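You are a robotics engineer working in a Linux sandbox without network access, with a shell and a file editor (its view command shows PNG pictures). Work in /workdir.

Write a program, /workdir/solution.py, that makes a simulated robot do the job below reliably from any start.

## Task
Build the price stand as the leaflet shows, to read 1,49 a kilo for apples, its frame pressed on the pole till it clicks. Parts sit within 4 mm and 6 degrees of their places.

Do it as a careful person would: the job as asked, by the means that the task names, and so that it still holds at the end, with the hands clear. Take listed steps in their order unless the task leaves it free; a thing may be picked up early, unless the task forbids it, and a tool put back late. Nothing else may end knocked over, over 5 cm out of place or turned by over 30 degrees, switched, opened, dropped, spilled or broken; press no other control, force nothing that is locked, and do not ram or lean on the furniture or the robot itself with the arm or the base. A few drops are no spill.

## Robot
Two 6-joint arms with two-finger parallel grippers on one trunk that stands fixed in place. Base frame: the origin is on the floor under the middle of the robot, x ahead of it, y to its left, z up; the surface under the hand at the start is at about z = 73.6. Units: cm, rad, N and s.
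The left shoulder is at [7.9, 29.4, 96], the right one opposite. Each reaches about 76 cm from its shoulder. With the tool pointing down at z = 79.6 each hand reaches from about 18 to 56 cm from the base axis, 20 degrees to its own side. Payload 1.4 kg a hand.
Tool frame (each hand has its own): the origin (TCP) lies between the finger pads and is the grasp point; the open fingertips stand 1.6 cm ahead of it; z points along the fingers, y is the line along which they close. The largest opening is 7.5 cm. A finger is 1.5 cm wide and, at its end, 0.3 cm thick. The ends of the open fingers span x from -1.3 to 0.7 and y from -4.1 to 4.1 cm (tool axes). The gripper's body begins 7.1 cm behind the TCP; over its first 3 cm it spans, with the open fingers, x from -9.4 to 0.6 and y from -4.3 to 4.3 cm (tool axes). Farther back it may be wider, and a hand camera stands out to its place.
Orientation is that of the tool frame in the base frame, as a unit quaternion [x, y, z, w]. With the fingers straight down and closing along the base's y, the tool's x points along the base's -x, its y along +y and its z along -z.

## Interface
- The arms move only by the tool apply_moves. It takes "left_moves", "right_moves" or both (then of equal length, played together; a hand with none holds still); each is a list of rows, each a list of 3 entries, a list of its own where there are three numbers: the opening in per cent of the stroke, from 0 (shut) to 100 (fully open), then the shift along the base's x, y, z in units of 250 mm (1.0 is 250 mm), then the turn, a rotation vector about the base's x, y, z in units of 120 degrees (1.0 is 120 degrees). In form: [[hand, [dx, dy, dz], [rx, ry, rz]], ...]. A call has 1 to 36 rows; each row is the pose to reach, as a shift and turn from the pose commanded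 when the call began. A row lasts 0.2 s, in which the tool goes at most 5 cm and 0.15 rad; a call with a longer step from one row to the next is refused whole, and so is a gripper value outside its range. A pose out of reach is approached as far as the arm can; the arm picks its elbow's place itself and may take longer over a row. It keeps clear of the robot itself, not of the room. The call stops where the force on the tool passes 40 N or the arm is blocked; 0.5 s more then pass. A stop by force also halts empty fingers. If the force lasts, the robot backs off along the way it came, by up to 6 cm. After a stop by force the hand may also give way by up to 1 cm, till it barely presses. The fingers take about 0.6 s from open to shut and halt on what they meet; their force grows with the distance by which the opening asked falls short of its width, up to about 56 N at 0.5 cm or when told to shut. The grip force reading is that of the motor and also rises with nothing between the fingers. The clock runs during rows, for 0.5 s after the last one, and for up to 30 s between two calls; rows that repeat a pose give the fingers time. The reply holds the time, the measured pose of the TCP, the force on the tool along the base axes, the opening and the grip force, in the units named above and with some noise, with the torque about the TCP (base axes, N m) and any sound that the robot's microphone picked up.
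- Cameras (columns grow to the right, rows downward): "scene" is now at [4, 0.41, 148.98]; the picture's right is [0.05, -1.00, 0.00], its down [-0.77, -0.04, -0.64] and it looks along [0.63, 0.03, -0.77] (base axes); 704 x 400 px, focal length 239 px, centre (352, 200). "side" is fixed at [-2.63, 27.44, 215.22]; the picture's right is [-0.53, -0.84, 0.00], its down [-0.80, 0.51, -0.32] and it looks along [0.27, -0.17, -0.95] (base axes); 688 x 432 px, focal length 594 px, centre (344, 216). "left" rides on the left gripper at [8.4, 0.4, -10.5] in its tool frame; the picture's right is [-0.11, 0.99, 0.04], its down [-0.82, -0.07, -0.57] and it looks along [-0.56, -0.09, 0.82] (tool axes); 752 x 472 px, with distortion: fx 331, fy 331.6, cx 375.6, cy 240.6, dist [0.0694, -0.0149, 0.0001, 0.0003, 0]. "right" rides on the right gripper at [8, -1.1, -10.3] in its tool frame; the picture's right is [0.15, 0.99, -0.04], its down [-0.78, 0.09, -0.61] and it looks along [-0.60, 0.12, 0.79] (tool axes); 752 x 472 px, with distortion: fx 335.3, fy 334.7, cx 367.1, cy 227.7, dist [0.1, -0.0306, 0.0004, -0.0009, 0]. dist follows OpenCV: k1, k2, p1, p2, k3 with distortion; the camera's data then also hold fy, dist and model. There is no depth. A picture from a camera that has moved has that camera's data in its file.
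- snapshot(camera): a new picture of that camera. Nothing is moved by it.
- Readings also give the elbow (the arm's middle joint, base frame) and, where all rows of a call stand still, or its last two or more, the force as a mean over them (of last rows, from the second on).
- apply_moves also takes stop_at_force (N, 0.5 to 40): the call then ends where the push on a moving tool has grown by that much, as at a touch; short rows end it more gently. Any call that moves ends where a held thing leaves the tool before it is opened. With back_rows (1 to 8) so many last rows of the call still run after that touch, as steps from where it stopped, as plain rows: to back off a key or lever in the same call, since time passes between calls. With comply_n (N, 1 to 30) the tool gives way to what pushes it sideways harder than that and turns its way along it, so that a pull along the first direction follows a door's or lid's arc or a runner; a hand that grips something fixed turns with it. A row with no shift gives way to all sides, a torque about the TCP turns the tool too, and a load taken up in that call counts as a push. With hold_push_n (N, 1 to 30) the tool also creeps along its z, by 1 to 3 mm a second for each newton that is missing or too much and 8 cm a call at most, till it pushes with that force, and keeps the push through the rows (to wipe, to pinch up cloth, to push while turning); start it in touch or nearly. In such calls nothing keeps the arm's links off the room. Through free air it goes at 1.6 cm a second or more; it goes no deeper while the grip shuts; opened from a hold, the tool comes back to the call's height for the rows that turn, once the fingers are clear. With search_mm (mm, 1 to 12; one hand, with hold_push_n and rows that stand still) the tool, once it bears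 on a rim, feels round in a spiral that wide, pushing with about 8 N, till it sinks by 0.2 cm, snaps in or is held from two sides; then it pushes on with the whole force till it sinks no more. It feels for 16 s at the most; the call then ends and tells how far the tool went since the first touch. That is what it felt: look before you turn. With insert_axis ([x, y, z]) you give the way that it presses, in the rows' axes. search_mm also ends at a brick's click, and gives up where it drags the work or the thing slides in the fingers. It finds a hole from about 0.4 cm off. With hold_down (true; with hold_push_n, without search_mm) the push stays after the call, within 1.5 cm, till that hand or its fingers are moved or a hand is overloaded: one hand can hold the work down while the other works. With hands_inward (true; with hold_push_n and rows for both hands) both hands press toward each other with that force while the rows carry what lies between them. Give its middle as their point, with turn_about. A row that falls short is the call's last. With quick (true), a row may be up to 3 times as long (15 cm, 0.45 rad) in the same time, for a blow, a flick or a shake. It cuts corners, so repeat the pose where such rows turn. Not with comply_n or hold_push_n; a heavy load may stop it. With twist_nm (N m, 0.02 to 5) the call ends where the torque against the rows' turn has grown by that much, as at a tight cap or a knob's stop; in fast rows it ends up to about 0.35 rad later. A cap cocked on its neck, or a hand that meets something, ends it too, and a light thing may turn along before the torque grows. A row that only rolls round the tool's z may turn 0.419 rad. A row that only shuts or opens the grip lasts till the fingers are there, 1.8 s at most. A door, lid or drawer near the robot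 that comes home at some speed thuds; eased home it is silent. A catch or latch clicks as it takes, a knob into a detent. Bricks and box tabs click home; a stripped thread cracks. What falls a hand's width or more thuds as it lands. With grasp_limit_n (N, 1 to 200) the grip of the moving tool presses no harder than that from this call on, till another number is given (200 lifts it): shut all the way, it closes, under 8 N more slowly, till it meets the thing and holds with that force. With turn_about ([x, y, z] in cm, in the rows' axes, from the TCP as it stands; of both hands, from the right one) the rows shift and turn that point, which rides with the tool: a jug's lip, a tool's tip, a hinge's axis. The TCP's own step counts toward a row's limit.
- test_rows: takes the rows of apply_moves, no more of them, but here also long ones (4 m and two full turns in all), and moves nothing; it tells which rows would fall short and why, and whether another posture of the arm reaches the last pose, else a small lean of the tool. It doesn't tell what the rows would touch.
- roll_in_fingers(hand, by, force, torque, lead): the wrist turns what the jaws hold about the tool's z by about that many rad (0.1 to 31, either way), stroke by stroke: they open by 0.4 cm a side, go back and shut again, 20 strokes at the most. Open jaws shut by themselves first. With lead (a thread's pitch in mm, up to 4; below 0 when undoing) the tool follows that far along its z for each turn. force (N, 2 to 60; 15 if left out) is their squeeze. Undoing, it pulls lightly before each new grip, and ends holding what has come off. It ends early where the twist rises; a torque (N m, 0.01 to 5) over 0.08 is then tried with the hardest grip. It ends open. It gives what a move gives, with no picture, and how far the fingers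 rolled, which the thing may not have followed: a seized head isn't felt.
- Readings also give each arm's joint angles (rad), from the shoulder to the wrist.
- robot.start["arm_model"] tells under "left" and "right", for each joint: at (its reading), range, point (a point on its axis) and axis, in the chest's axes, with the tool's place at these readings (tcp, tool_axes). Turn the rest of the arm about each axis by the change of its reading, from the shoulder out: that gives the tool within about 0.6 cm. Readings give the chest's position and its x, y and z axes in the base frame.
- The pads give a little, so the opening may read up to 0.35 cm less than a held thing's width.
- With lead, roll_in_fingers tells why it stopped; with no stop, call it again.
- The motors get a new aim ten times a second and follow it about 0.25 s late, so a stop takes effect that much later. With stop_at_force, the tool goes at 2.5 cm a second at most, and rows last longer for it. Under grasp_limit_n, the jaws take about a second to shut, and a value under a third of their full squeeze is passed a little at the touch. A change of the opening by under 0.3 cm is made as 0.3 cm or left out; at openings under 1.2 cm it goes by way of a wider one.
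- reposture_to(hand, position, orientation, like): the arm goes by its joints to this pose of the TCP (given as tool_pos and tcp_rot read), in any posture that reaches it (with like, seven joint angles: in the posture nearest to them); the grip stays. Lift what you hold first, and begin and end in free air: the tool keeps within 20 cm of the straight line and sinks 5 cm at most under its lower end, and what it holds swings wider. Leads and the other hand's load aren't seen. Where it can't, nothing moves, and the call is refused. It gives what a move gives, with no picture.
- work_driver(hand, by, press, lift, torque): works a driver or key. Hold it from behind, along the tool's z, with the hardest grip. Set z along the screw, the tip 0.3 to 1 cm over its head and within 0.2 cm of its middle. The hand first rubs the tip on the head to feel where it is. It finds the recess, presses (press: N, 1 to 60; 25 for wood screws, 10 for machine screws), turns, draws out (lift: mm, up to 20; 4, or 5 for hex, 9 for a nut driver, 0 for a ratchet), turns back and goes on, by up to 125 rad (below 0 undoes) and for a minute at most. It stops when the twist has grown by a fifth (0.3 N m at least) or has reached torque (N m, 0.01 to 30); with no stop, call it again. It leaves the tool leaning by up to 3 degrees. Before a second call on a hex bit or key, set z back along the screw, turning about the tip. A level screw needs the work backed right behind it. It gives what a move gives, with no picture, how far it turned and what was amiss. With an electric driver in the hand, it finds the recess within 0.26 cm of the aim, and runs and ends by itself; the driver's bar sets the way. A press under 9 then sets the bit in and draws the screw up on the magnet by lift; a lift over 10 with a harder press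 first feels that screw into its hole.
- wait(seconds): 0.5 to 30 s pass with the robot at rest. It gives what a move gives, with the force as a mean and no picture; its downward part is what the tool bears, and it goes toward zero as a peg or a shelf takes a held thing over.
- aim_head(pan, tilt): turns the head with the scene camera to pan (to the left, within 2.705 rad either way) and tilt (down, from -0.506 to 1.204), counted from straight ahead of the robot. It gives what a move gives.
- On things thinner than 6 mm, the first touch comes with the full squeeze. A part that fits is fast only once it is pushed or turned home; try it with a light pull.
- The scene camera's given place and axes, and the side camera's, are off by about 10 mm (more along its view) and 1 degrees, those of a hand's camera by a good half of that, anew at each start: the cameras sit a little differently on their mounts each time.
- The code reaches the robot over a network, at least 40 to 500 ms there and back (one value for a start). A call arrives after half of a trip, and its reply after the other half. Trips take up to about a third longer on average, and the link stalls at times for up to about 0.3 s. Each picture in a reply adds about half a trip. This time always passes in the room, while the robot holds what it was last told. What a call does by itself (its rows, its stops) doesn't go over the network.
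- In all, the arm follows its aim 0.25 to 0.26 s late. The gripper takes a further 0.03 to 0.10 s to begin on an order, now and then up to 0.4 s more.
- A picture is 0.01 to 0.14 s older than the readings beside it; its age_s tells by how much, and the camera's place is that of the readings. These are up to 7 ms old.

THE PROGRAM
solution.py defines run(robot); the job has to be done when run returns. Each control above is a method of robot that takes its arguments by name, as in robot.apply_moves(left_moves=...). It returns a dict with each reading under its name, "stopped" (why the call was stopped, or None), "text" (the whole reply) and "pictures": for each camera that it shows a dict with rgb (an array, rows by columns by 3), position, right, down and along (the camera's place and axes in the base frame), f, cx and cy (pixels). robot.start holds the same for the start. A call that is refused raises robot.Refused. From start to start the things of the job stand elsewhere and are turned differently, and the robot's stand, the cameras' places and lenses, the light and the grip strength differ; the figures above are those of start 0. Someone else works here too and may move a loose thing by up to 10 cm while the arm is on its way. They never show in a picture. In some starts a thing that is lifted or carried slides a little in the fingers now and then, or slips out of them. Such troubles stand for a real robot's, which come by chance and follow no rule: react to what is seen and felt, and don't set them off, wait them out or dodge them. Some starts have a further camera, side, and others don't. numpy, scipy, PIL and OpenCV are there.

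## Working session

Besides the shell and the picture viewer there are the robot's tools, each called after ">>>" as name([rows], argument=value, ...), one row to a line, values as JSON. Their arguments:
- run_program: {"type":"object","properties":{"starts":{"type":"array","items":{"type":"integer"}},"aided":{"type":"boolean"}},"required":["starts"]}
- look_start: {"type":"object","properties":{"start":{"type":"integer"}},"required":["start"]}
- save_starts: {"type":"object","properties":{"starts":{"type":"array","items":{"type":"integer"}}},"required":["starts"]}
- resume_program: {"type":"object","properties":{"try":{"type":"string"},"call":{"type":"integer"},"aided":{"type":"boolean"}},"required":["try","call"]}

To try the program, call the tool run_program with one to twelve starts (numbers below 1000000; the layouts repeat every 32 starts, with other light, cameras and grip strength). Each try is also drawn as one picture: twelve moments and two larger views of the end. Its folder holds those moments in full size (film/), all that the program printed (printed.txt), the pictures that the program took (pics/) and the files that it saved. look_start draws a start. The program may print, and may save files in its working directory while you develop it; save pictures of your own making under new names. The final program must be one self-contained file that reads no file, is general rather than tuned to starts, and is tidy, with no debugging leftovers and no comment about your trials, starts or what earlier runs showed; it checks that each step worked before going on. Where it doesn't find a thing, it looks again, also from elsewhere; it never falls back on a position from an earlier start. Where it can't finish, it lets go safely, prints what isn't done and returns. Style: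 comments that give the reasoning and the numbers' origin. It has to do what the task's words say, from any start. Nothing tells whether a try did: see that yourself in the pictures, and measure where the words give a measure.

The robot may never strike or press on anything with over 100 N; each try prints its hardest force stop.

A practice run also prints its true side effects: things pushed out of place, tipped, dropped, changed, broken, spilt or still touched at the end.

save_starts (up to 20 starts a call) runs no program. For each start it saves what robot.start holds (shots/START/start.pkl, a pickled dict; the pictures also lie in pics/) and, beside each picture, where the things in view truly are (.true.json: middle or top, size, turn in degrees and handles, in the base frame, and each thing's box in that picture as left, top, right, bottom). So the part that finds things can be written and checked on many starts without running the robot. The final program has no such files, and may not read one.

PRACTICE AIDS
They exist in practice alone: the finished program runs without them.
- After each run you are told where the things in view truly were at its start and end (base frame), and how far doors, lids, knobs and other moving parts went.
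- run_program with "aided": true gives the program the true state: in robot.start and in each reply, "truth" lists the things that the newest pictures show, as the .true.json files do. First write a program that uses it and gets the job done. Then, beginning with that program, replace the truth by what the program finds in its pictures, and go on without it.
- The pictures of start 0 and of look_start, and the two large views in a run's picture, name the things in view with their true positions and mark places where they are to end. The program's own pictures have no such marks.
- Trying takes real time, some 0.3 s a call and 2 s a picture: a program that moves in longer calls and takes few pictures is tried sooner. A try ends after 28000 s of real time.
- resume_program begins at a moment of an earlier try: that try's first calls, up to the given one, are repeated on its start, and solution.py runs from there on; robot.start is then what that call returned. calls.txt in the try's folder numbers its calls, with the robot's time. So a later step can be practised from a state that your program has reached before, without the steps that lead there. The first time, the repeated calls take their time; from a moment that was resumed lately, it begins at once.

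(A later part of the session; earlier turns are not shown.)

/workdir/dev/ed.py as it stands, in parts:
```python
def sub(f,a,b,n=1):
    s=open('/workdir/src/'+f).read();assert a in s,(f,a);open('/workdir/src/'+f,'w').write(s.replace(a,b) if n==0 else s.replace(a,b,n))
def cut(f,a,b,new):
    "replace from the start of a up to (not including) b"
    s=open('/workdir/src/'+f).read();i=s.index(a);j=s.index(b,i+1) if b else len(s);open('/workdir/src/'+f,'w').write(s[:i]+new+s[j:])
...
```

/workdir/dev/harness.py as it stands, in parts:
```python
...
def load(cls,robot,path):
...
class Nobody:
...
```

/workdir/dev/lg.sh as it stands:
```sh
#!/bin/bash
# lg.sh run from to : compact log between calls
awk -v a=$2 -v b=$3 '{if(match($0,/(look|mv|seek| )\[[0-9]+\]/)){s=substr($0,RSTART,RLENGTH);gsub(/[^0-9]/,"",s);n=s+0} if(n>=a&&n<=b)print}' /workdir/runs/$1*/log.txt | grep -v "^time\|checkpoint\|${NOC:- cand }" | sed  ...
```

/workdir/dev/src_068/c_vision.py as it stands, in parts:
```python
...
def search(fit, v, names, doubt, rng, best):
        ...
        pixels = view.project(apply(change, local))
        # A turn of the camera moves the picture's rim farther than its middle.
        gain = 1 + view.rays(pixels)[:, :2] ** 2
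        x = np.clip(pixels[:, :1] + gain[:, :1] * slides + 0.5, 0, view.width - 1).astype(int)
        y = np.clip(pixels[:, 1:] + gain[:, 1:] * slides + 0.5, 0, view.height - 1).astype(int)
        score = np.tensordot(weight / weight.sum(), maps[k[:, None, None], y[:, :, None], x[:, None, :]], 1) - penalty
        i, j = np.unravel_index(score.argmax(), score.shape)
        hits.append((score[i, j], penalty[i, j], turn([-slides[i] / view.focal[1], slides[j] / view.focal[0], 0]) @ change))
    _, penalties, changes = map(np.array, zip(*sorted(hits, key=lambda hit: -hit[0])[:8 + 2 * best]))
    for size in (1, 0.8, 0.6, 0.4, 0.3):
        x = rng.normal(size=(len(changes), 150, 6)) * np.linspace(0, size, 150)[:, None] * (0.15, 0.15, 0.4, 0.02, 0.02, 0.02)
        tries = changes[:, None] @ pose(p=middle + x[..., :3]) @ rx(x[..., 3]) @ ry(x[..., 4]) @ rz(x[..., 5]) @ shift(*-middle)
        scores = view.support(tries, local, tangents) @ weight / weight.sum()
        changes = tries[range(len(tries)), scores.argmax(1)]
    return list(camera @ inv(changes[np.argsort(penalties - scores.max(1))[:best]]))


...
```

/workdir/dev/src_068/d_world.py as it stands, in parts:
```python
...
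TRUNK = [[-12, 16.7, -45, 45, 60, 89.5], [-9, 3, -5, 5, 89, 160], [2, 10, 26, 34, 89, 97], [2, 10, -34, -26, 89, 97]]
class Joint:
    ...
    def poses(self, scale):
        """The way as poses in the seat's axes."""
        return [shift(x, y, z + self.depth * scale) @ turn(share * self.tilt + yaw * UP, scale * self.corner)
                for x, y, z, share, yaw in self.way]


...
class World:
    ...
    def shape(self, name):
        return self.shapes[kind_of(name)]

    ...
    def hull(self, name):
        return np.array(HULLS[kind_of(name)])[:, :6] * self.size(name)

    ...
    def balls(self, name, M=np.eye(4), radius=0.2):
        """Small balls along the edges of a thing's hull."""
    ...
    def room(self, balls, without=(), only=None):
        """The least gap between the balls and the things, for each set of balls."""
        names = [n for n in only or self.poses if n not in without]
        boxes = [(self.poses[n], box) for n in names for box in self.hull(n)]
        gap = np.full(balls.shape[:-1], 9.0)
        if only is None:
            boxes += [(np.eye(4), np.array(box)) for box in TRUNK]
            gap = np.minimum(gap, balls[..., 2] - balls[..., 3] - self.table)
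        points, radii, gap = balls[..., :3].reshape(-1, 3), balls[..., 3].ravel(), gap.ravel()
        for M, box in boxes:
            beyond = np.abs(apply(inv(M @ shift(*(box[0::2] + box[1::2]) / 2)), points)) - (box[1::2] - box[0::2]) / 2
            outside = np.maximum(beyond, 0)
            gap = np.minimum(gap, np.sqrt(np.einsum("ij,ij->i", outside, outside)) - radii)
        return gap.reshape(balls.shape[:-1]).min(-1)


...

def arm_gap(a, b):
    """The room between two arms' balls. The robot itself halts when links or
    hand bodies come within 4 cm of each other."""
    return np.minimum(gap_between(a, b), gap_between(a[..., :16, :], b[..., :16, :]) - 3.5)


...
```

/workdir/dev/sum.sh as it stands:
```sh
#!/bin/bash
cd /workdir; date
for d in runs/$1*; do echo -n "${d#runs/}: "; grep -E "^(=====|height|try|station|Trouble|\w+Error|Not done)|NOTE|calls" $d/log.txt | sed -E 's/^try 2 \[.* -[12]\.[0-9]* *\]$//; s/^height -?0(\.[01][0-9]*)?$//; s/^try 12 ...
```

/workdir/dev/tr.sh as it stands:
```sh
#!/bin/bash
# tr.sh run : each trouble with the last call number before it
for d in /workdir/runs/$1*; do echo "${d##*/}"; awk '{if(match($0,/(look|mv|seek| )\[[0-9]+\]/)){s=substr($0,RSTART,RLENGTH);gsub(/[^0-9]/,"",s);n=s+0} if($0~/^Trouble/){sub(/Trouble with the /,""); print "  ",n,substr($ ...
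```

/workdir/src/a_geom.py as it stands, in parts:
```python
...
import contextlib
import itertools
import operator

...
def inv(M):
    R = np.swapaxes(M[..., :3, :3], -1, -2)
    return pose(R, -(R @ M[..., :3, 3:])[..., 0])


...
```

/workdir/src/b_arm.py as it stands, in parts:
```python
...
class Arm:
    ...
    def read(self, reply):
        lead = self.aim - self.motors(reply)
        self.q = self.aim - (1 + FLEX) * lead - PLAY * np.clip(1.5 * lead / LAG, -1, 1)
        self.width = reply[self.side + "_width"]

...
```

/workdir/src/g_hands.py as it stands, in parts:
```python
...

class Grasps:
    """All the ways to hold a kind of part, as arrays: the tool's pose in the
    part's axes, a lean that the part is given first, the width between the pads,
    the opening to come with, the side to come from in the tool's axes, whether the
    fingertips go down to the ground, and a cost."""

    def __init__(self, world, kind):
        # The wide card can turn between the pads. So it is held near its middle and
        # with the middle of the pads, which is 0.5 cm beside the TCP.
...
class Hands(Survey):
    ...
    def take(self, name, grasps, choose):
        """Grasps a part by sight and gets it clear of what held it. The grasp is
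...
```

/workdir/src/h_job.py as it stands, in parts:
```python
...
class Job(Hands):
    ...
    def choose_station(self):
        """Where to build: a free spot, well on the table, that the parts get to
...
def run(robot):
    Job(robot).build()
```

```bash
cd /workdir && dev/lg.sh 068_start563 255 290 220 | head -60
```

```text
 mv[256] r grip 0.0 miss [-0. 0.0 0.0] F [0.3, 0.7, 0.4] w1.46
 mv[258] r trace 5.0 miss [-0.1 0.0 0.0] F [-0.4, 0.2, -1.3]
 look[260] r+l S[0.7] foot:0.98/0.8 pole:0.00/0.3 frame:0.74/0.7 nine:0.96/0.8 one:0.84/0.9 kilo:0.88/0.8 four:0.95/0.8 dr[-0.0 -0.0 -0.0 -0. 0.0 -0.2] dl[-0.0 0. 0.0 -0.0 0.0 0.0] d_tile kilo[0.2 -0.0 -0.1 -0.1 1.6 -0.3
height -0.0
===== card
 mv[262] r travel 42.3 miss [0.0 -0.1 0.1] F [0.3, 0.2, -1.5]
 mv[264] l travel 41.5 miss [0.0 -0.0 0.0] F [-5.0, -2.5, -0.9]
 look[265] l S[0.7] board:0.6 card:0.8 dl[-0.1 0.1 -0.1 -0.2 -0.4 -0.0] d_card[-0.0 -0.0 -0. 0.0 -0.4 -0.1]
 mv[266] l trace 2.6 miss [0.0 -0.1 0.6] F [5.2, 1.5, 0.7]
 look[267] l S[0.7] board:0.6 card:0.8 dl[-0.0 -0. -0.0 -0.0 -0.1 -0.0] d_card[-0.0 0.0 -0. 0.1 -0.1 -0.2]
 mv[268] l settle 0.7 miss [0.0 -0.0 0.0] F [-1.4, -0.2, 1.6] w2.96
 mv[269] l trace 3.5 miss [0.1 0.1 0.3] F [-0.5, 1.0, 1.5]
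 look[270] l S[0.6] board:0.6 card:0.8 dl[0.0 -0. 0.0 -0.0 0.0 0.0] d_card[0.0 0.0 0. -0.0 -0.1 -0.0]
 mv[271] l settle 0.3 miss [0.1 -0.0 0.2] F [-0.2, -1.0, 1.5] w2.96
 mv[272] l settle 0.3 miss [-0. -0.0 -0.0] F [-2.9, 0.0, 0.3] w2.96
 mv[273] l grip 0.0 miss [-0.0 -0.0 -0.0] F [-1.1, 0.0, 0.2] w0.28
 mv[275] l trace 5.5 miss [-0.0 -0.0 0.1] F [-6.1, -1.2, -1.7]
 look[276] l S[0.7] card:0.9 board:0.7 dl[-0.0 0.0 0. 0.2 0.0 -0.1] d_card[0.0 -0.0 -0.0 -0.2 -0.0 0.2]
 [277] apply_moves: NOTE ['heard: thud', 'stopped in row 14 (left hand): the held thing left the tool; the commanded pose is now the measured one']
Trouble with the card: the left arm was stopped (stopped in row 14 (left hand): the held thing left the tool; the commanded pose is now the measured one)
===== card
 mv[281] l travel 52.1 miss [-0.0 0.0 -0.1] F [2.3, 1.9, 2.4]
 seek[283] foot scene True 1.2s table
 seek[283] board scene True 0.5s table
 seek[283] rack scene True 0.9s table
 seek[283] card scene False 0.0s table
 mv[284] l travel 53.0 miss [-0.0 0.0 0.0] F [-3.5, 4.5, -0.6]
 look[285] l S[0.7] foot:0.9 board:0.7 rack:0.7 dl[0.0 -0.1 0.3 0.0 -0.4 -0.8]
 seek[285] card left False 0.2s table
 mv[286] l travel 2.9 miss [-0.0 0.0 0.0] F [0.6, -0.3, 0.6]
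 look[287] l S[0.7] foot:0.5 board:0.6 rack:0.0 dl[-0.0 -0.0 0.0 1.1 0.2 -0.5]
 seek[287] card left False 0.1s table
 mv[288] l travel 8.3 miss [-0.0 0. -0.0] F [-0.1, -0.5, 1.7]
 look[289] l S[0.8] foot:0.9 board:0.7 rack:0.0 dl[0.1 0.3 -0.2 1.1 0.7 0.9]
 seek[289] card left False 0.1s table
 mv[290] l travel 8.7 miss [0.0 0.0 -0.0] F [4.0, -0.7, 0.0]
```

View /workdir/runs/068_start563/film.png

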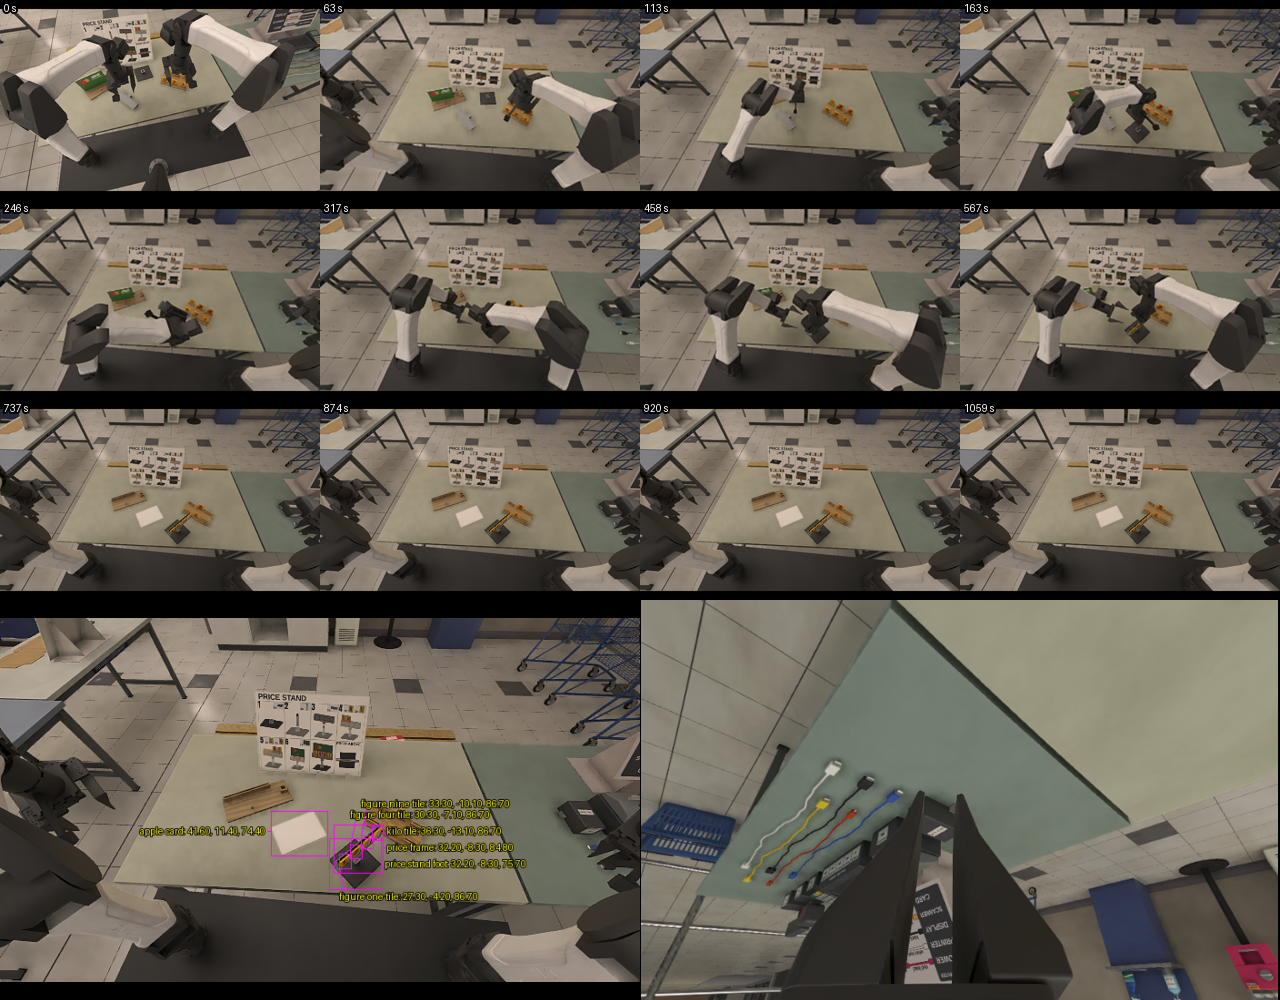

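```bash
cd /workdir && n=0; for d in runs/0{3,4,5,6}?_start*; do if [ -f $d/state_before_survey.pkl ] && [ -f $d/state_before_foot.pkl ]; then n=$((n+1)); f=$d/log.txt; [ -f $f ] || f=$d/printed.txt; t=$(grep -h "^Trouble.*held thing left" $f | sed 's/Trouble with the \([a-z ]*\):.*/\1/' | tr '\n' ','); [ -n "$t" ] && echo "$d $t $(grep -h 'stand is built\|Not done' $f)"; fi; done; echo $n; cat src/f_survey.py
```

```text
runs/039_start131 foot, 
runs/039_start132 foot, Not done: tile kilo, card
runs/039_start133 frame, 
runs/039_start137 tile nine, Not done: tile nine, tile kilo, card
runs/039_start139 foot,foot, Not done: frame, tile one, tile four, tile nine, tile kilo, card
runs/040_start171 frame, Not done: frame, tile one, tile four, tile nine, tile kilo, card, check
runs/040_start181 frame,frame, The price stand is built.
runs/044_start401 foot, The price stand is built.
runs/044_start404 frame, The price stand is built.
runs/044_start414 foot, Not done: foot, pole, frame, tile one, tile four, tile nine, tile kilo, card, check
runs/046_start417 frame, The price stand is built.
runs/046_start425 foot, The price stand is built.
runs/046_start436 foot,frame, The price stand is built.
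runs/049_start471 card, Not done: card, check
runs/049_start474 frame,frame, The price stand is built.
runs/051_start505 frame,frame, The price stand is built.
runs/066_start523 foot,foot,foot,foot, The price stand is built.
runs/067_start560 frame, The price stand is built.
runs/068_start563 card, Not done: card, check
129


# ------------------------------------------------------------ finding things

def ramp(x, a, b):
    return np.clip((x - a) / (b - a), 0, 1)


def tints(view, camera, table):
    """Soft masks of the things' colours. They are judged by log ratios against
    the table's own colour, which cancels the light's and the camera's cast."""
    x, y = grid(range(22, 60, 2), range(-44, 45, 2))
    local = apply(inv(camera), np.c_[x, y, np.full(len(x), table)])
    pixels = view.project(local[local[:, 2] > 1])
    colours = np.array(sorted(view.sample(view.rgb, pixels[None, view.usable(pixels)])[0].astype(float), key=sum))
    # Things and fingers cover up to half of these points, and all are darker.
    top = np.median(colours[int(0.6 * len(colours)):], axis=0)
    r, g, b = np.log((cv2.GaussianBlur(view.rgb, (0, 0), 0.8) + 4.0) / (top + 4)).astype(np.float32).transpose(2, 0, 1)
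    light, neutral = (r + g + b) / 3, ramp(np.maximum(abs(r - g), g - b), 0.25, 0.12)
    return {"dark": neutral * ramp(light, -0.35, -0.6), "pale": neutral * ramp(light, -0.9, -0.6),
            "grey": neutral * ramp(b - r, 0.04, 0.11) * ramp(light, -0.7, -0.45),
            "wood": ramp(r - b, 0.1, 0.22) * ramp(r - g, -0.1, 0),
            "yellow": ramp((r - b) * (1 + 0.6 * ramp(g, -0.2, -0.05)), 0.55, 0.85),      # paler where the light falls on it
            "green": ramp(g - r, 0.08, 0.2) * ramp(g - b, -0.1, 0), "red": r - g, "light": light,
            "print": ramp(cv2.GaussianBlur(neutral * abs(light - cv2.GaussianBlur(light, (0, 0), 3)), (0, 0), 5), 0.02, 0.08)}


def find_brink(view, camera, table):
    """The table's near edge as x at y = 0 and a slope: the farthest line along most
    of which the top gives way to something darker, be it the robot's platform."""
    light, y = tints(view, camera, table)["light"], np.arange(-30, 31)
    lines = np.transpose(grid(np.arange(15, 40, 0.25), np.arange(-0.25, 0.25, 0.01)))
    x = lines[:, :1] + lines[:, 1:] * y
    top, beyond = (view.sample(light, view.project(apply(inv(camera), shift(x + dx, y, table)[..., :3, 3]))) for dx in (0.6, -0.3))
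    share = np.mean((top > -0.25) & (beyond < top - 0.1), axis=1)
    return lines[np.argmax(share + 0.3 * lines[:, 0] * (share > min(0.65, 0.8 * share.max())))]


# What a thing shows from afar: one or two rectangles as tint, middle and half sides.
PATCHES = {
    "foot": [("dark", (0, 0, 0.8), (6.5, 6.5, 0))],
    "board": [("wood", (0, 0, 1), (13.5, 6, 0)), ("green", (*CARD_HOLDER, 8), (9, 0, 4))],
    "rack": [("wood", (0, 0, 1), (10.5, 6, 0)), *[("yellow", (*slot, 4.9), (2, 0, 1.9)) for slot in SLOTS]],
    "leaflet": [("print", (0, 0, 14), (21, 0, 14))],
    "frame": [("grey", (0, 0, 4.7), (9.45, 0, 2.7)), ("grey", (0, 0, 1), (1, 0, 1))],
    "pole": [("dark", (0, 0, 7.8), (0.5, 0, 0.8)), ("pale", (0, 0, 4.5), (0.7, 0, 2.5))],
    "tile": [("yellow", (0, 0, 2.9), (2, 0, 2.9))],
    "card": [("green", (0, 0, 6.25), (9, 0, 6.25))],
}
# How it can rest: its turns about x and its own z in degrees, and its origin's height.
STANCES = {"foot": [(0, 0, 0)], "board": [(0, 0, 0)], "rack": [(0, 0, 0)], "leaflet": [(-19, 0, 0)],
           "frame": [(90, 0, 1.3), (-90, 0, 1.3)], "pole": [(0, 0, 0), (90, 0, 0.7)],
           "tile": [(0, 0, 0), (90, 0, 0.2)], "card": [(0, 0, 0), (90, 0, 0.2)]}
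# A tile that was dropped may also lean on a slot's wall or stand on its side.
FALLEN = [(65, 0, 0.2), (90, 32, 1.2), (90, 90, 2)]
# Where to look first for the parts that have a holder.
HOLDERS = {"card": ("board", CARD_HOLDER), "pole": ("board", POLE_HOLDER),
           **{f"tile {k + 1}": ("rack", slot) for k, slot in enumerate(SLOTS)}}
# Into how many equal turns about z its shape falls.
SYMMETRY = {"foot": 4, "pole": 4, "rack": 2, "tile": 2, "card": 2}
# The tiles' red figures as far as they show above the rack, in cells of 2.5 by 3 mm.
FIGURES = dict(zip(("one", "four", "nine", "kilo", "six", "seven"), np.reshape([c == "#" for c in "".join("""
    .......... .......... .......... .......... .......... ..........
    ...##..... ...#####.. ...####... ....##.... ..######.. .########.
    .####..... ...#####.. ..######.. ...###.... ..#######. .########.
    .####..... ...#####.. .###..###. ...###.... .###..###. .....####.
    ..###..... ..######.. .###..###. ....##.... .###...... .....###..
    ..###..... ..##.###.. .###..###. .......... .###...... .....###..
    ..###..... ..##.###.. .###..###. .......... .#######.. ....###...
    ..###..... .###.###.. .########. .......... .########. ....###...
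    ..###..... .##..###.. ..#######. ..#....... .###..###. ...####...
    ..###..... .##..###.. ......###. ..##.###.. .###..###. ...###....
    ..###..... .########. ......###. ..##.###.. .###..###. ...###....
    ..###..##. .########. .###..###. ..##.#.#.. ..##..##.. ..####....
    """.split())], (12, 6, 10)).swapaxes(0, 1).reshape(6, -1)))
ANYWHERE = 62, (48, 0)      # radius and middle of the table's part within reach


class Survey(Rig):
    """Finding things by their colours first and then by their edges."""

    def paint(self, fit, v, name):
        """A function that rates poses of a thing by the colours in a view. Where
        known things or the fingers may hide it, the colour counts half."""
        world, view, camera = self.world, fit.views[v], fit.poses[v]
        masks, kind = tints(view, camera, world.table), kind_of(name)
        covered, taken = 1 - view.free, np.zeros_like(view.free)
        corners = [(taken, apply(arm.tool, piece * [1, s, 1])) for arm in self.arms if arm.side == v
                   for piece in finger_corners(arm.width) + [HAND_CORNERS] for s in (1, -1)]
        for other in set(world.poses) - {name}:
            alike = PATCHES[kind_of(other)][0][0] == PATCHES[kind][0][0] or other == "leaflet"
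            corners += [(taken if alike else covered, apply(world.poses[other], np.transpose(grid(*box.reshape(3, 2)))))
                        for box in np.array(BOXES[kind_of(other)])[:, :6] * world.size(other)]
        for image, points in corners:
            cv2.fillConvexPoly(image, cv2.convexHull(view.project(apply(inv(camera), points)).astype(np.int32)), 1)

        def look_up(mask, poses, points):
            pixels = view.project(apply(inv(camera) @ poses, points * world.size(name)))
            x, y = np.moveaxis(np.clip(pixels + 0.5, 0, [view.width - 1, view.height - 1]).astype(int), -1, 0)
            return mask[y, x].mean(-1)

        def rate(poses, middle_only=False):
            scores = []
            for tint, middle, half in PATCHES[kind]:
                plain = masks[tint] * (1 - taken) * view.free
                if middle_only:
                    return look_up(plain, poses, middle + np.transpose(grid(*[np.unique([-h, 0, h]) * 0.6 for h in half])))
                steps = np.transpose(grid(*[np.linspace(-1, 1, 5 if h > 2 or not scores else 3) if h else [0] for h in half]))
                rim = steps[abs(steps).max(1) == 1] * (half + min(0.3 + 0.1 * max(half), 1.3) * np.ones(3))
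                scores.append(look_up(np.maximum(plain, 0.5 * (covered | taken)), poses, middle + 0.85 * steps * half)
                              - 0.6 * look_up(plain, poses, middle + rim))
            return 0.6 * scores[0] + 0.4 * np.mean(scores[1:] or scores, axis=0)

        return rate

    def guesses(self, fit, v, name, around, radius):
        """The likeliest distinct poses of a thing within a radius, by colour."""
        world, kind, rate = self.world, kind_of(name), self.paint(fit, v, name)
        step = 0.4 if kind in ("pole", "tile") else 1
        x, y = grid(*[np.arange(c - radius, c + radius, step) for c in around[:2]])
        spots = shift(x, y, world.table)[(x > 17) & (np.hypot(x - around[0], y - around[1]) < radius)]
        if len(STANCES[kind]) > 1:
            spots[:, 2, 3] = world.ground(spots[:, :3, 3])
        chosen, corners = [], np.transpose(grid(*world.hull(name)[0].reshape(3, 2))) + UP
        for angle, roll, height in STANCES[kind] + FALLEN * (kind == "tile" and name in JOINTS):
            stance = world.at(0, 0, height) @ rx(rad(angle)) @ rz(rad(roll))
            stance = shift(*-apply(stance, world.size(name) * vec(*PATCHES[kind][0][1]))[:2], 0) @ stance
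            share = rate(spots @ rz(-np.pi / 2) @ stance, True)
            likely = spots[np.argsort(-share)[:np.clip(np.sum(share > 0.2), 1, 1500)]]
            yaws = rad(np.arange(0, 360 / (SYMMETRY.get(kind, 1) if angle == 0 else 1), 7.5))
            yaws = yaws[np.sin(yaws) < -0.5] if kind == "leaflet" else yaws     # it is read from the front
            poses = (likely[:, None] @ rz(yaws) @ stance).reshape(-1, 4, 4)
            score, points = rate(poses), apply(poses, corners)
            if kind == "pole" and angle:    # its shaft may have the table's colour, so edges have to tell how it lies
                best, shape = np.argsort(-score)[:4000], world.shape(name)
                score[best] += fit.views[v].support(inv(fit.poses[v]) @ poses[best], shape.points, shape.tangents).mean(1)
            for _ in range(6 // len(STANCES[kind])):
                i = np.argmax(score)
                chosen.append(poses[i])
                score[norm(points - points[i], axis=2).max(1) < 4 * step] = 0
        return chosen, rate

    def seek(self, views, v, name, radius, around=None):
        """Looks for a thing by its colour in one of the views and fits its edges in
        all of them. A thing that is found is put into the world."""
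        world, kind, found = self.world, kind_of(name), []
        fit = self.scene([], views, without=world.family(name), margin=0.1)
        guesses, rate = self.guesses(fit, v, name, world.middle(name) if around is None else around, radius)
        rates = [rate] + [self.paint(fit, "scene", name) for other in views if v != other == "scene"]
        before = world.poses.get(name)
        for M in guesses + [before] * (before is not None):
            if rate(M[None])[0] < 0.3:
                continue
            twins = M @ rz(2 * np.pi * np.arange(4) / SYMMETRY.get(kind, 1))
            M, fit.ties = twins[np.argmin(apart(twins, rz(-np.pi / 2) if before is None else before)[1])], []
            fit.add_body(name, world.shape(name), M)
            for rider in world.family(name)[1:]:
                fit.add_body(rider, world.shape(rider), M @ inv(before) @ world.poses[rider], on=name)
            fit.tie("base", name, (1, 0.5, 1, 0.07, 0.12, 0.07) if lying(M) else (1, 1, 0.1, 0.02, 0.02, 0.15))
            for camera in views:
                fit.tie("base", camera, READING / 50)
            fit.solve((4, 3, 2))
            M = best_of(fit, [{}] + [{name: other} for other in self.alternatives(fit, name, 2)], (3, 2)).poses[name]
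            colour, (edges, count) = np.mean([rate(M[None])[0] for rate in rates]), fit.quality()
            self.note(name, M, colour, edges)
            shows = max(rate(M[None], True)[0] for rate in rates) > 0.15
            if shows and colour > 0.3 and edges > 0.2 and colour + edges > 0.8:
                # Edges tell less if few show or if they are seen from afar, but the frame
                # has many. And most likely a part is still where it was thought to be.
                trust = (2 if kind == "frame" else 0.7 if v == "scene" else 1.5) * count / (count + 10)
                moved = 0 if before is None or name in PLATES else np.minimum(apart(M, before), 1).sum()
                found.append((colour + trust * edges - 0.12 * moved, M))
        if found:
            # One view tells the distance poorly, but nothing lies under the table.
            M = max(found, key=lambda hit: hit[0])[1]
            sight, sunk = (fit.poses[v] - M)[:3, 3], world.table - world.balls(name, M, 0)[:, 2].min()
            world.settle(name, shift(*max(sunk - 0.1, 0) * sight / sight[2]) @ M if lying(M) else M)
        return bool(found)

    def note(self, *a):
        pass

    def overview(self, pan=0.1):
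        """A picture of the whole table from the head."""
        self.robot.aim_head(pan=pan, tilt=0.95)
        picture = self.robot.snapshot(camera="scene")["pictures"]["scene"]
        self.head = camera_pose(picture)
        return {"scene": View(picture)}

    def merge(self, views, names):
        """Fits things and cameras together. Pictures leave the size and the place
        of the whole open; those follow from where the cameras and the table
        should be."""
        for _ in range(4):
            old, fit = self.world, self.scene(names, views).solve((5, 3, 2))
            read = {"scene": self.head, **{arm.side: forward(arm.side, arm.q) @ arm.mount for arm in self.arms}}
            rows = [vec(0, 0, 1, old.table, TABLE) / 0.6, vec(0, 0, 0, 1, 1) / 0.06]
            for v in views:
                rows += list(np.c_[np.eye(3), fit.poses[v][:3, 3], read[v][:3, 3]] / (1.5 if v == "scene" else vec([0.8], [0.8], [0.4])))
            *offset, growth = np.linalg.lstsq(np.array(rows)[:, :4], np.array(rows)[:, 4], rcond=None)[0]
            poses = {n: pose(M[:3, :3], growth * M[:3, 3] + offset) for n, M in fit.poses.items()}
            self.world = World(old.scale * growth, growth * old.table + offset[2], old.poses, old.rests)
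            self.world.update({name: poses[name] for name in names})
            self.head_error = inv(self.head) @ poses["scene"]
            for arm in self.arms:
                if arm.side in views:
                    arm.seen_at(poses[arm.side], True)

    def close_up(self, name, spot, direction):
        """A picture of the spot where a part is sought, by the nearer hand that gets
        there, from about that direction. The plates show where its camera truly is."""
        for arm in sorted(self.arms, key=lambda arm: norm(SHOULDER[arm.side] - spot)):
            self.park(arm.other)
            if self.face(arm, spot + 3 * np.r_[np.eye(3), -np.eye(3)[:2]], lambda u: 3 * u @ unit(direction), (20, 25, 30), [name]):
                self.sees([arm], PLATES)
                return {arm.side: arm.view}, arm.side
        raise Trouble("no hand gets to look there")

    def figure(self, views, v, name):
        """Reads a tile or the card and turns its pose the right way round. Gives
        the figure, "apples" or "back", or None where the view is too poor."""
        world, view, camera = self.world, views[v], self.scene([], views).poses[v]
        masks = {"any": 1, **tints(view, camera, world.table)}
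        squarely = unit(world.middle(name) - camera[:3, 3]) @ world.poses[name][:3, 1]
        M = world.poses[name] @ rz(np.pi * (squarely < 0))
        ways = [M] + [M @ turn([0, np.pi, 0], world.shape(name).middle)] * int(lying(M))     # lying, it has no up

        def on_face(way, x, z):
            return apply(way, np.stack(np.atleast_2d(x, 0 * x - 0.2, z), axis=-1) * world.scale)

        def sample(tint, way, x, z):
            return view.sample(masks[tint] * view.free, view.project(apply(inv(camera), on_face(way, x, z))))

        if abs(squarely) < 0.25:
            return None
        if name == "card":
            # The front is green between the apples and the words, the back white.
            strip = grid(np.arange(-8, 8.5), np.arange(7, 12.1, 0.5))
            shows = np.mean(sample("any", M, *strip) * ~world.hidden(camera[:3, 3], on_face(M, *strip)[0], [name]))
            green = sample("green", M, *strip).mean() / max(shows, 0.4)
            label = "apples" if green > 0.3 else "back" if green < 0.1 and shows > 0.4 else None
        else:
            z, x = grid(5.15 - 0.3 * np.arange(12), 0.25 * np.arange(-4.5, 5))
            dx, dz = grid(*[np.linspace(-0.3, 0.3, 7)] * 2)
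            reds = [sample("red", way, x + dx[:, None], z + dz[:, None]) for way in ways]
            # Print varies by over 0.15, and the right figure correlates by over 0.8.
            # A back only has a small dark mark near its top.
            if np.median(reds[0].std(1)) < 0.08:
                least, spot = 0, grid(np.arange(-1, 1, 0.1), np.arange(3.6, 5.2, 0.1))
                readings = [(np.ptp(sample("light", way, *spot)), "back", k) for k, way in enumerate(ways)]
            else:
                # A nine that has fallen is not to be taken for the six.
                least, readings = 0.72, [(np.corrcoef(cells, red)[0, 1:].max(), label, k) for k, red in enumerate(reds)
                                         for label, cells in FIGURES.items() if (label, name) != ("six", "tile nine") or not lying(M)]
            (second, _, _), (best, label, k) = sorted([(-1, "", 0)] + readings)[-2:]
            plain = np.mean([sample(tint, M, x, z) for tint in ("yellow", "wood")]) > 0.72     # a gleam pales it
            if best < max(least, second + 0.1) or not (plain or best > 0.85 and label != "back"):
                return None
            M = ways[k]
        world.poses[name] = M @ rz(np.pi * (label == "back"))
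        return label

    def read_tiles(self, views, v):
        """Names the tiles after their figures. One that is turned away is looked
        at from behind, unless it is the only one left."""
        world = self.world
        labels = {name: None for name in world.poses if kind_of(name) == "tile"}
        for attempt in range(6):
            for name in labels:
                if labels[name] not in FIGURES:
                    labels[name] = self.figure(views, v, name) or labels[name]
            twice = {label for label in FIGURES if list(labels.values()).count(label) > 1}
            labels = {name: None if label in twice else label for name, label in labels.items()}
            unread = sorted((name for name in labels if labels[name] not in FIGURES), key=lambda n: world.middle(n)[0])
            left = set(FIGURES) - set(labels.values())
            if len(left) == len(unread) == 1 and labels[unread[0]]:
                labels[unread.pop()] = left.pop()
            if not unread or not any("tile " + label in JOINTS for label in left):
                break
            name = unread[attempt % len(unread)]
            views, v = self.close_up(name, world.middle(name) + 2 * UP, world.poses[name][:3, :3] @ [self.rng.normal(0, 0.2), -1, 0.6])
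            self.seek(views, v, name, 3)
        for name, label in labels.items():
            if label in FIGURES:
                world.poses["tile " + label], world.rests["tile " + label] = world.poses.pop(name), world.rests.pop(name)
        for name in set(JOINTS) - set(world.poses) - {"frame"}:
            raise Trouble(f"the {name} can't be told from the others")

    def find(self, name, spot):
        """Looks for a part round a spot with the hands, from a new side each time.
        A tile is only taken for the right one by its figure, unless it lies on it."""
        world, direction = self.world, vec(-0.7, 0, 1)
        for attempt in range(1, 6):
            views, v = self.close_up(name, spot, direction)
            direction = apply(rz(2.0 * attempt), [-0.7, 0, 1])
            if not self.seek(views, v, name, 16, spot):
                continue
            if kind_of(name) not in ("tile", "card") or name not in JOINTS:
                return
            label, M = self.figure(views, v, name), world.poses[name]
            if f"tile {label}" == name or label == "apples" or label == "back" and (name == "card" or lying(M)):
                return
            if label in FIGURES:
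                world.settle("tile " + label, M)
            elif attempt % 2:
                spot, direction = world.middle(name), 0.6 * UP - M[:3, 1] if abs(M[2, 1]) < 0.6 else direction + 2 * UP
        raise Trouble(f"the {name} can't be found")

    def survey(self, attempt):
        """Finds everything: roughly from the head, then closely with both hands."""
        self.world, self.head_error = World(1.0, TABLE), np.eye(4)
        for arm in self.arms:
            arm.forget()
            self.park(arm)
            self.calibrate(arm)
        views = self.overview(0.1 + 0.25 * attempt * (-1) ** attempt)
        self.find_plates(views)
        for name in ("leaflet", "frame"):
            self.seek(views, "scene", name, *ANYWHERE)
        eyes = dict(zip(sorted(("board", "rack"), key=lambda n: -self.world.middle(n)[1]), self.arms))
        for plate, arm in eyes.items():
            M = self.world.poses[plate]
            front = unit(UP - M[:3, 1] * np.sign(M[0, 1]))
            if not self.face(arm, apply(M, np.transpose(grid([-7, 7], [-4, 4], [4.5]))), lambda u: 3 * u @ front,
                             (29, 33), self.world.poses):
                raise Trouble(f"no hand gets to look at the {plate}")
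            self.look([arm], [plate], [plate])
            views[arm.side] = arm.view
        self.find_parts(views, eyes)
        self.brink = find_brink(views["scene"], self.head @ self.head_error, self.world.table)

    def find_plates(self, views):
        """Finds the foot, the board and the rack in the head's picture. The foot's
        plain outline gives the things' size first. The parts are put into their
        holders, as a first guess."""
        for name in PLATES:
            if not self.seek(views, "scene", name, *ANYWHERE):
                raise Trouble(f"the {name} can't be found")
            if name == "foot":
                self.merge(views, [name])
            for part, (plate, spot) in HOLDERS.items():
                if plate == name:
                    self.world.settle(part, self.world.poses[plate] @ self.world.at(*spot, 1))
            self.seek(views, "scene", name, 5)
        self.merge(views, list(self.world.poses))

    def find_parts(self, views, eyes):
        """Finds the parts in the head's picture and in those of the hand that looks
        at their plate, and tells their fronts from their backs."""
        others, head = [name for name in ("leaflet", "frame") if name in self.world.poses], self.head @ self.head_error
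        self.merge(views, PLATES)
        for name in others:
            self.world.move(name, self.head @ self.head_error @ inv(head) @ self.world.poses[name])
            self.seek(views, "scene", name, 6)
        for name, (plate, _) in HOLDERS.items():
            if not any(self.seek(views, eyes[plate].side, name, radius) for radius in (3.5 if plate == "rack" else 7, 16)):
                self.find(name, self.world.middle(name))
        if not self.figure(views, eyes["board"].side, "card"):
            self.find("card", self.world.middle("card"))
        self.read_tiles(views, eyes["rack"].side)
        if "frame" not in others:       # only the card can hide it from the head
            self.find("frame", self.world.middle("card") + [10, 0, 0])
```

```bash
cd /workdir && sed -i 's/M = max(found, key=lambda hit: hit\[0\])\[1\]/M = max(found, key=FIRST)[1]/' src/f_survey.py && sed -i 's/sorted(hits, key=lambda hit: -hit\[0\])/sorted(hits, key=FIRST, reverse=True)/' src/c_vision.py && dev/build.sh dev/harness.py dev/quiet.py
```

```text
2503 solution.py
```

>>> run_program(starts=[575,576,577,582,583,586,587,591,593,595,596,606])

```text
start 575: the simulator could not run this start; take another

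start 576: the simulator could not run this start; take another

start 577: the simulator could not run this start; take another

start 582: the simulator could not run this start; take another

start 583: the simulator could not run this start; take another

start 586: the simulator could not run this start; take another

start 587: the simulator could not run this start; take another

start 591: the simulator could not run this start; take another

start 593: the simulator could not run this start; take another

start 595: the simulator could not run this start; take another

start 596: the simulator could not run this start; take another

start 606: the simulator could not run this start; take another
```

```bash
cd /workdir; dev/sum.sh 071; dev/tr.sh 071
```

```text
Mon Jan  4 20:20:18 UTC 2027
071_start575: |su |fo 
071_start576: |su |fo 
071_start577: |su |fo 
071_start582: |su |fo ! no hand can reach the foot |fo 
071_start583: |su |fo  [24] SLIP |fo 
071_start586: |su |fo |po 
071_start587: |su |fo |po 
071_start591: |su |fo 
071_start593: |su |fo 
071_start595: |su |fo |po 
071_start596: |su |fo 
071_start606: |su |fo 
071_start575
071_start576
071_start577
071_start582
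   10 foot: no hand can reach the foot
071_start583
   24 foot: the right arm was stopped (stopped in row 7 (right hand): the he
071_start586
071_start587
071_start591
071_start593
071_start595
071_start596
071_start606
```

```bash
cd /workdir && for d in runs/071_*; do echo "$d $(grep '^time' $d/log.txt | tr '\n' ' ') $(stat -c %y $d/log.txt | cut -c12-19) $(tail -1 $d/calls.txt 2>/dev/null| cut -c1-40) | $(tail -1 $d/log.txt | cut -c1-60)"; done; ls runs/071_start575; cat runs/071_start575/printed.txt; for d in runs/068_start56[3-6]; do echo "$d $(grep '^time' $d/log.txt | head -5| tr '\n' ' ')"; done; uptime; free -g
```

```text
runs/071_start575 time 0 time 131  20:16:41  | time 131
runs/071_start576 time 0 time 150  20:17:01  | time 150
runs/071_start577 time 0 time 161  20:17:11  | time 161
runs/071_start582 time 0 time 112 time 326  20:19:02  | time 326
runs/071_start583 time 0 time 57 time 300  20:17:58  |  seek[30] rack scene True 7.1s table
runs/071_start586 time 0 time 53 time 337  20:18:25  |  look[35] l doubt[1.0] 7.2s S[0.68] board:0.64 card:0.68 pol
runs/071_start587 time 0 time 42 time 262  20:19:46  | off [-0.08 -0.26  5.1  -0.35  0.4   0.3 ]
runs/071_start591 time 0 time 157  20:17:08  | time 157
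runs/071_start593 time 0 time 115  20:15:27  | time 115
runs/071_start595 time 0 time 58 time 310  20:18:26  |    mv[43] l settle 0.3 miss [ 0.01 -0.04  0.03] q [-1 -2  3 
runs/071_start596 time 0 time 118  20:15:33  | time 118
runs/071_start606 time 0 time 120  20:15:31  | time 120
k008l.jpg
k010r.jpg
k010sl.jpg
k010sr.jpg
k010ss.jpg
log.txt
looks.pkl
moves.pkl
pics
printed.txt
solution.py
state_before_foot.pkl
state_before_survey.pkl
runs/068_start563 time 0 time 69 time 186 time 377 time 509 
runs/068_start564 time 0 time 164 time 322 time 485 time 502 
runs/068_start565 time 1 time 131 time 209 time 382 time 599 
runs/068_start566 time 0 time 48 time 205 time 381 time 635 
 20:20:26 up 13:13,  0 users,  load average: 5.93, 7.96, 4.47
               total        used        free      shared  buff/cache   available
Mem:               3           0           3           0           0           3
Swap:              0           0           0
```

```bash
cd /workdir && ps aux --sort=-%cpu | head -8 | cut -c1-200; dmesg 2>/dev/null | tail -5; cat /sys/fs/cgroup/memory.events /sys/fs/cgroup/memory.max /sys/fs/cgroup/memory.peak 2>/dev/null; df -h /workdir /tmp | cat; du -sh runs; free -m; cat > /tmp/m1.py <<'E'
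exec(open('/workdir/dev/replay.py').read())
import resource
g=load(Job,Nobody(),f'/workdir/runs/071_start575/state_before_foot.pkl');print(resource.getrusage(0).ru_maxrss/1e3);t=time.time();c=time.process_time();g.choose_station();print(resource.getrusage(0).ru_maxrss/1e3,time.time()-t,time.process_time()-c)
E
python3 /tmp/m1.py; OMP_NUM_THREADS=1 OPENBLAS_NUM_THREADS=1 python3 /tmp/m1.py
```

```text
USER       PID %CPU %MEM    VSZ   RSS TTY      STAT START   TIME COMMAND
root         1  0.4  0.3  67348 15256 ?        S<Ll 07:06   3:45 /process_api --firecracker-init --addr 0.0.0.0:2024 --max-ws-buffer-size 32768 --block-local-connections --log-vsock-port 5002 --contro
root       444  0.4  0.0      0     0 ?        I    07:06   3:34 [kdamond.0]
root        43  0.0  0.0      0     0 ?        SN   07:06   0:16 [khugepaged]
root     19348  0.0  0.0      0     0 ?        I    20:17   0:00 [kworker/0:2-events]
root        15  0.0  0.0      0     0 ?        I    07:06   0:05 [rcu_preempt]
root     18622  0.0  0.0      0     0 ?        R    20:09   0:00 [kworker/1:1-virtio_vsock]
Filesystem      Size  Used Avail Use% Mounted on
/dev/vda        252G   16G   67G  19% /
/dev/vda        252G   16G   67G  19% /
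9.6G	runs
               total        used        free      shared  buff/cache   available
Mem:            3984         393        3457          13         402        3591
Swap:              0           0           0
82.428
174.1 43.83058834075928 57.623087727000005
82.536
173.608 43.77664256095886 43.279061121
```

```bash
cd /workdir && sed -n 40,118p src/a_geom.py; cat > /tmp/m2.py <<'E'
exec(open('/workdir/dev/replay.py').read())
import cProfile,pstats
g=load(Job,Nobody(),f'/workdir/runs/071_start575/state_before_foot.pkl')
cProfile.run('g.choose_station()','/tmp/p');pstats.Stats('/tmp/p').sort_stats('cumtime').print_stats(24);print(g.station)
E
python3 /tmp/m2.py | cut -c1-130 | tail -36
```

```text
    return pose(p=np.stack(np.broadcast_arrays(x, y, z), axis=-1))


def spin(axis, angle):
    c, s, i, j = np.cos(angle), np.sin(angle), (axis + 1) % 3, (axis + 2) % 3
    M = np.tile(np.eye(4), np.shape(angle) + (1, 1))
    M[..., i, i], M[..., j, j], M[..., j, i], M[..., i, j] = c, c, s, -s
    return M


def rx(angle):
    return spin(0, angle)


def ry(angle):
    return spin(1, angle)


def rz(angle):
    return spin(2, angle)


def turn(v, about=(0, 0, 0)):
    """The turn by a rotation vector about a point."""
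    R = cv2.Rodrigues(np.asarray(v, float))[0]
    return pose(R, about - R @ about)


def inv(M):
    R = np.swapaxes(M[..., :3, :3], -1, -2)
    return pose(R, -(R @ M[..., :3, 3:])[..., 0])


def apply(M, points):
    """Points carried by a pose; a stack of poses gives a stack of point lists."""
    moved = np.asarray(points, float) @ np.swapaxes(M[..., :3, :3], -1, -2)
    return moved + (M[..., None, :3, 3] if M.ndim > 2 else M[:3, 3])


def twist(M):
    """Shift and rotation vector of a pose as six numbers."""
    return np.concatenate([M[..., :3, 3], Rotation.from_matrix(M[..., :3, :3]).as_rotvec()], axis=-1)


def untwist(x):
    return pose(turn(x[3:])[:3, :3], x[:3])


def apart(A, B):
    """Distance and angle between two poses."""
    x = twist(inv(A) @ B)
    return norm(x[..., :3], axis=-1), norm(x[..., 3:], axis=-1)


def straight(A, B, step=1.0):
    """Poses on the straight way from A to B, about `step` apart, without A."""
    distance, angle = apart(A, B)
    n = int(max(distance, 25 * angle) / step) + 1
    return np.array([A @ untwist(twist(inv(A) @ B) * k / n) for k in range(1, n + 1)])


def yaw_of(M):
    return np.arctan2(M[..., 1, 0], M[..., 0, 0])


def grid(*axes):
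    """Every combination of the values, as one array for each axis."""
    return [a.ravel().astype(float) for a in np.meshgrid(*axes, indexing="ij")]


def adjoint(M):
    """Carries a small shift and turn from M's axes into those of its parent."""
    A = np.zeros((6, 6))
    A[:3, :3] = A[3:, 3:] = M[:3, :3]
    A[:3, 3:] = np.cross(M[:3, 3], M[:3, :3].T).T
    return A


         15940269 function calls in 46.224 seconds

   Ordered by: cumulative time
   List reduced from 216 to 24 due to restriction <24>

   ncalls  tottime  percall  cumtime  percall filename:lineno(function)
        1    0.000    0.000   46.224   46.224 {built-in method builtins.exec}
        1    0.000    0.000   46.224   46.224 <string>:1(<module>)
        1    0.003    0.003   46.223   46.223 /workdir/src/h_job.py:53(choose_station)
       22    0.024    0.001   44.371    2.017 /workdir/src/h_job.py:21(effort)
      154    0.055    0.000   40.445    0.263 /workdir/src/g_hands.py:188(plan)
     3118   10.925    0.004   27.823    0.009 /workdir/src/d_world.py:196(room)
     2669    0.085    0.000   21.430    0.008 /workdir/src/e_rig.py:52(room)
     2616    0.092    0.000   20.133    0.008 /workdir/src/e_rig.py:71(strain)
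      324    0.115    0.000   16.945    0.052 /workdir/src/g_hands.py:94(pick_costs)
      154    0.001    0.000   13.405    0.087 /workdir/src/g_hands.py:150(onward_costs)
      308    0.055    0.000   13.402    0.044 /workdir/src/g_hands.py:123(put_costs)
   285026    9.730    0.000   10.144    0.000 /workdir/src/a_geom.py:73(apply)
     6588    5.762    0.001    7.085    0.001 /workdir/src/d_world.py:212(gap_between)
      155    0.162    0.001    5.861    0.038 /workdir/src/g_hands.py:141(leeway)
    90966    5.769    0.000    5.769    0.000 {built-in method numpy._core._multiarray_umath.c_einsum}
       20    0.134    0.007    5.589    0.279 /workdir/src/g_hands.py:161(meeting)
      162    0.060    0.000    4.074    0.025 /workdir/src/g_hands.py:11(__init__)
     1060    0.520    0.000    3.885    0.004 /workdir/src/g_hands.py:16(add)
   203620    0.410    0.000    3.474    0.000 /workdir/src/a_geom.py:39(shift)
     2909    0.101    0.000    2.600    0.001 /workdir/src/b_arm.py:183(balls)
     4531    0.325    0.000    2.150    0.000 /workdir/src/b_arm.py:176(hand)
     4188    0.252    0.000    1.882    0.000 /workdir/src/b_arm.py:173(joints)
   312201    0.871    0.000    1.848    0.000 /workdir/src/a_geom.py:33(pose)


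[[  0.71   0.71   0.    36.  ]
 [ -0.71   0.71   0.   -10.  ]
 [  0.     0.     1.    73.91]
 [  0.     0.     0.     1.  ]]
```

```bash
cd /workdir && cat > /tmp/e5.py <<'E'
exec(open('/workdir/dev/ed.py').read())
cut('d_world.py','''        names = [n for n in only or self.poses if n not in without]''','''def arm_gap''','''        things = [(self.poses[n], self.hull(n)) for n in only or self.poses if n not in without]
        points, radii = np.vsplit(np.array(balls.reshape(-1, 4).T, np.float32, order="C"), [3])
        gap = np.full_like(radii, 9)
        if only is None:
            things.append((np.eye(4), TRUNK))
            gap = np.minimum(gap, points[2] - radii - np.float32(self.table))
        for M, boxes in things:
            into, (lo, hi) = np.float32(inv(M)), np.float32(boxes).reshape(-1, 3, 1, 2).transpose(3, 0, 1, 2)
            local = into[:3, :3] @ points + into[:3, 3:]
            near = np.flatnonzero(box_distance(local, lo.min(0), hi.max(0)) < gap + radii)
            gap[0, near] = np.minimum(gap[0, near], box_distance(local.take(near, 1), lo, hi).min(0) - radii[0, near])
        return gap.reshape(balls.shape[:-1]).min(-1).astype(float)


def box_distance(points, lo, hi):
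    return np.sqrt(np.sum((points - np.minimum(np.maximum(points, lo), hi)) ** 2, axis=-2))


def gap_between(a, b):
    """The least gap between two sets of balls."""
    a, b = np.float32(a), np.float32(b)
    squares = (np.sum(a[..., :3] ** 2, -1)[..., :, None] + np.sum(b[..., :3] ** 2, -1)[..., None, :]
               - 2 * a[..., :3] @ np.swapaxes(b[..., :3], -1, -2))
    return (np.sqrt(np.maximum(squares, 0)) - a[..., :, None, 3] - b[..., None, :, 3]).min((-1, -2)).astype(float)


''')
sub('a_geom.py','import itertools\n','import functools\nimport itertools\n')
sub('g_hands.py','class Grasps:','@functools.cache\nclass Grasps:')
E
python3 /tmp/e5.py; python3 /tmp/m2.py | cut -c1-130 | tail -36; python3 /tmp/m1.py
```

```text
         6251505 function calls in 16.354 seconds

   Ordered by: cumulative time
   List reduced from 224 to 24 due to restriction <24>

   ncalls  tottime  percall  cumtime  percall filename:lineno(function)
        1    0.000    0.000   16.354   16.354 {built-in method builtins.exec}
        1    0.001    0.001   16.354   16.354 <string>:1(<module>)
        1    0.002    0.002   16.353   16.353 /workdir/src/h_job.py:53(choose_station)
       22    0.009    0.000   15.362    0.698 /workdir/src/h_job.py:21(effort)
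      154    0.049    0.000   15.343    0.100 /workdir/src/g_hands.py:189(plan)
     2616    0.075    0.000    7.341    0.003 /workdir/src/e_rig.py:71(strain)
     2669    0.067    0.000    7.169    0.003 /workdir/src/e_rig.py:52(room)
     3118    1.282    0.000    5.503    0.002 /workdir/src/d_world.py:196(room)
      324    0.104    0.000    5.232    0.016 /workdir/src/g_hands.py:95(pick_costs)
      154    0.001    0.000    4.978    0.032 /workdir/src/g_hands.py:151(onward_costs)
      308    0.049    0.000    4.976    0.016 /workdir/src/g_hands.py:124(put_costs)
     6588    2.892    0.000    4.038    0.001 /workdir/src/d_world.py:216(gap_between)
      155    0.015    0.000    2.981    0.019 /workdir/src/g_hands.py:142(leeway)
    84868    2.251    0.000    2.751    0.000 /workdir/src/d_world.py:212(box_distance)
       20    0.115    0.006    2.631    0.132 /workdir/src/g_hands.py:162(meeting)
     2909    0.100    0.000    2.481    0.001 /workdir/src/b_arm.py:183(balls)
     4531    0.296    0.000    2.029    0.000 /workdir/src/b_arm.py:176(hand)
   246351    1.789    0.000    1.789    0.000 {method 'reduce' of 'numpy.ufunc' objects}
     4188    0.238    0.000    1.787    0.000 /workdir/src/b_arm.py:173(joints)
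    25013    0.481    0.000    1.744    0.000 /workdir/src/b_arm.py:91(placed)
     4188    0.942    0.000    1.457    0.000 /workdir/src/b_arm.py:45(inverse)
    43708    1.071    0.000    1.137    0.000 /workdir/src/a_geom.py:74(apply)


[[  0.71   0.71   0.    36.  ]
 [ -0.71   0.71   0.   -10.  ]
 [  0.     0.     1.    73.91]
 [  0.     0.     0.     1.  ]]
82.672
154.028 14.362358331680298 14.529440716
```

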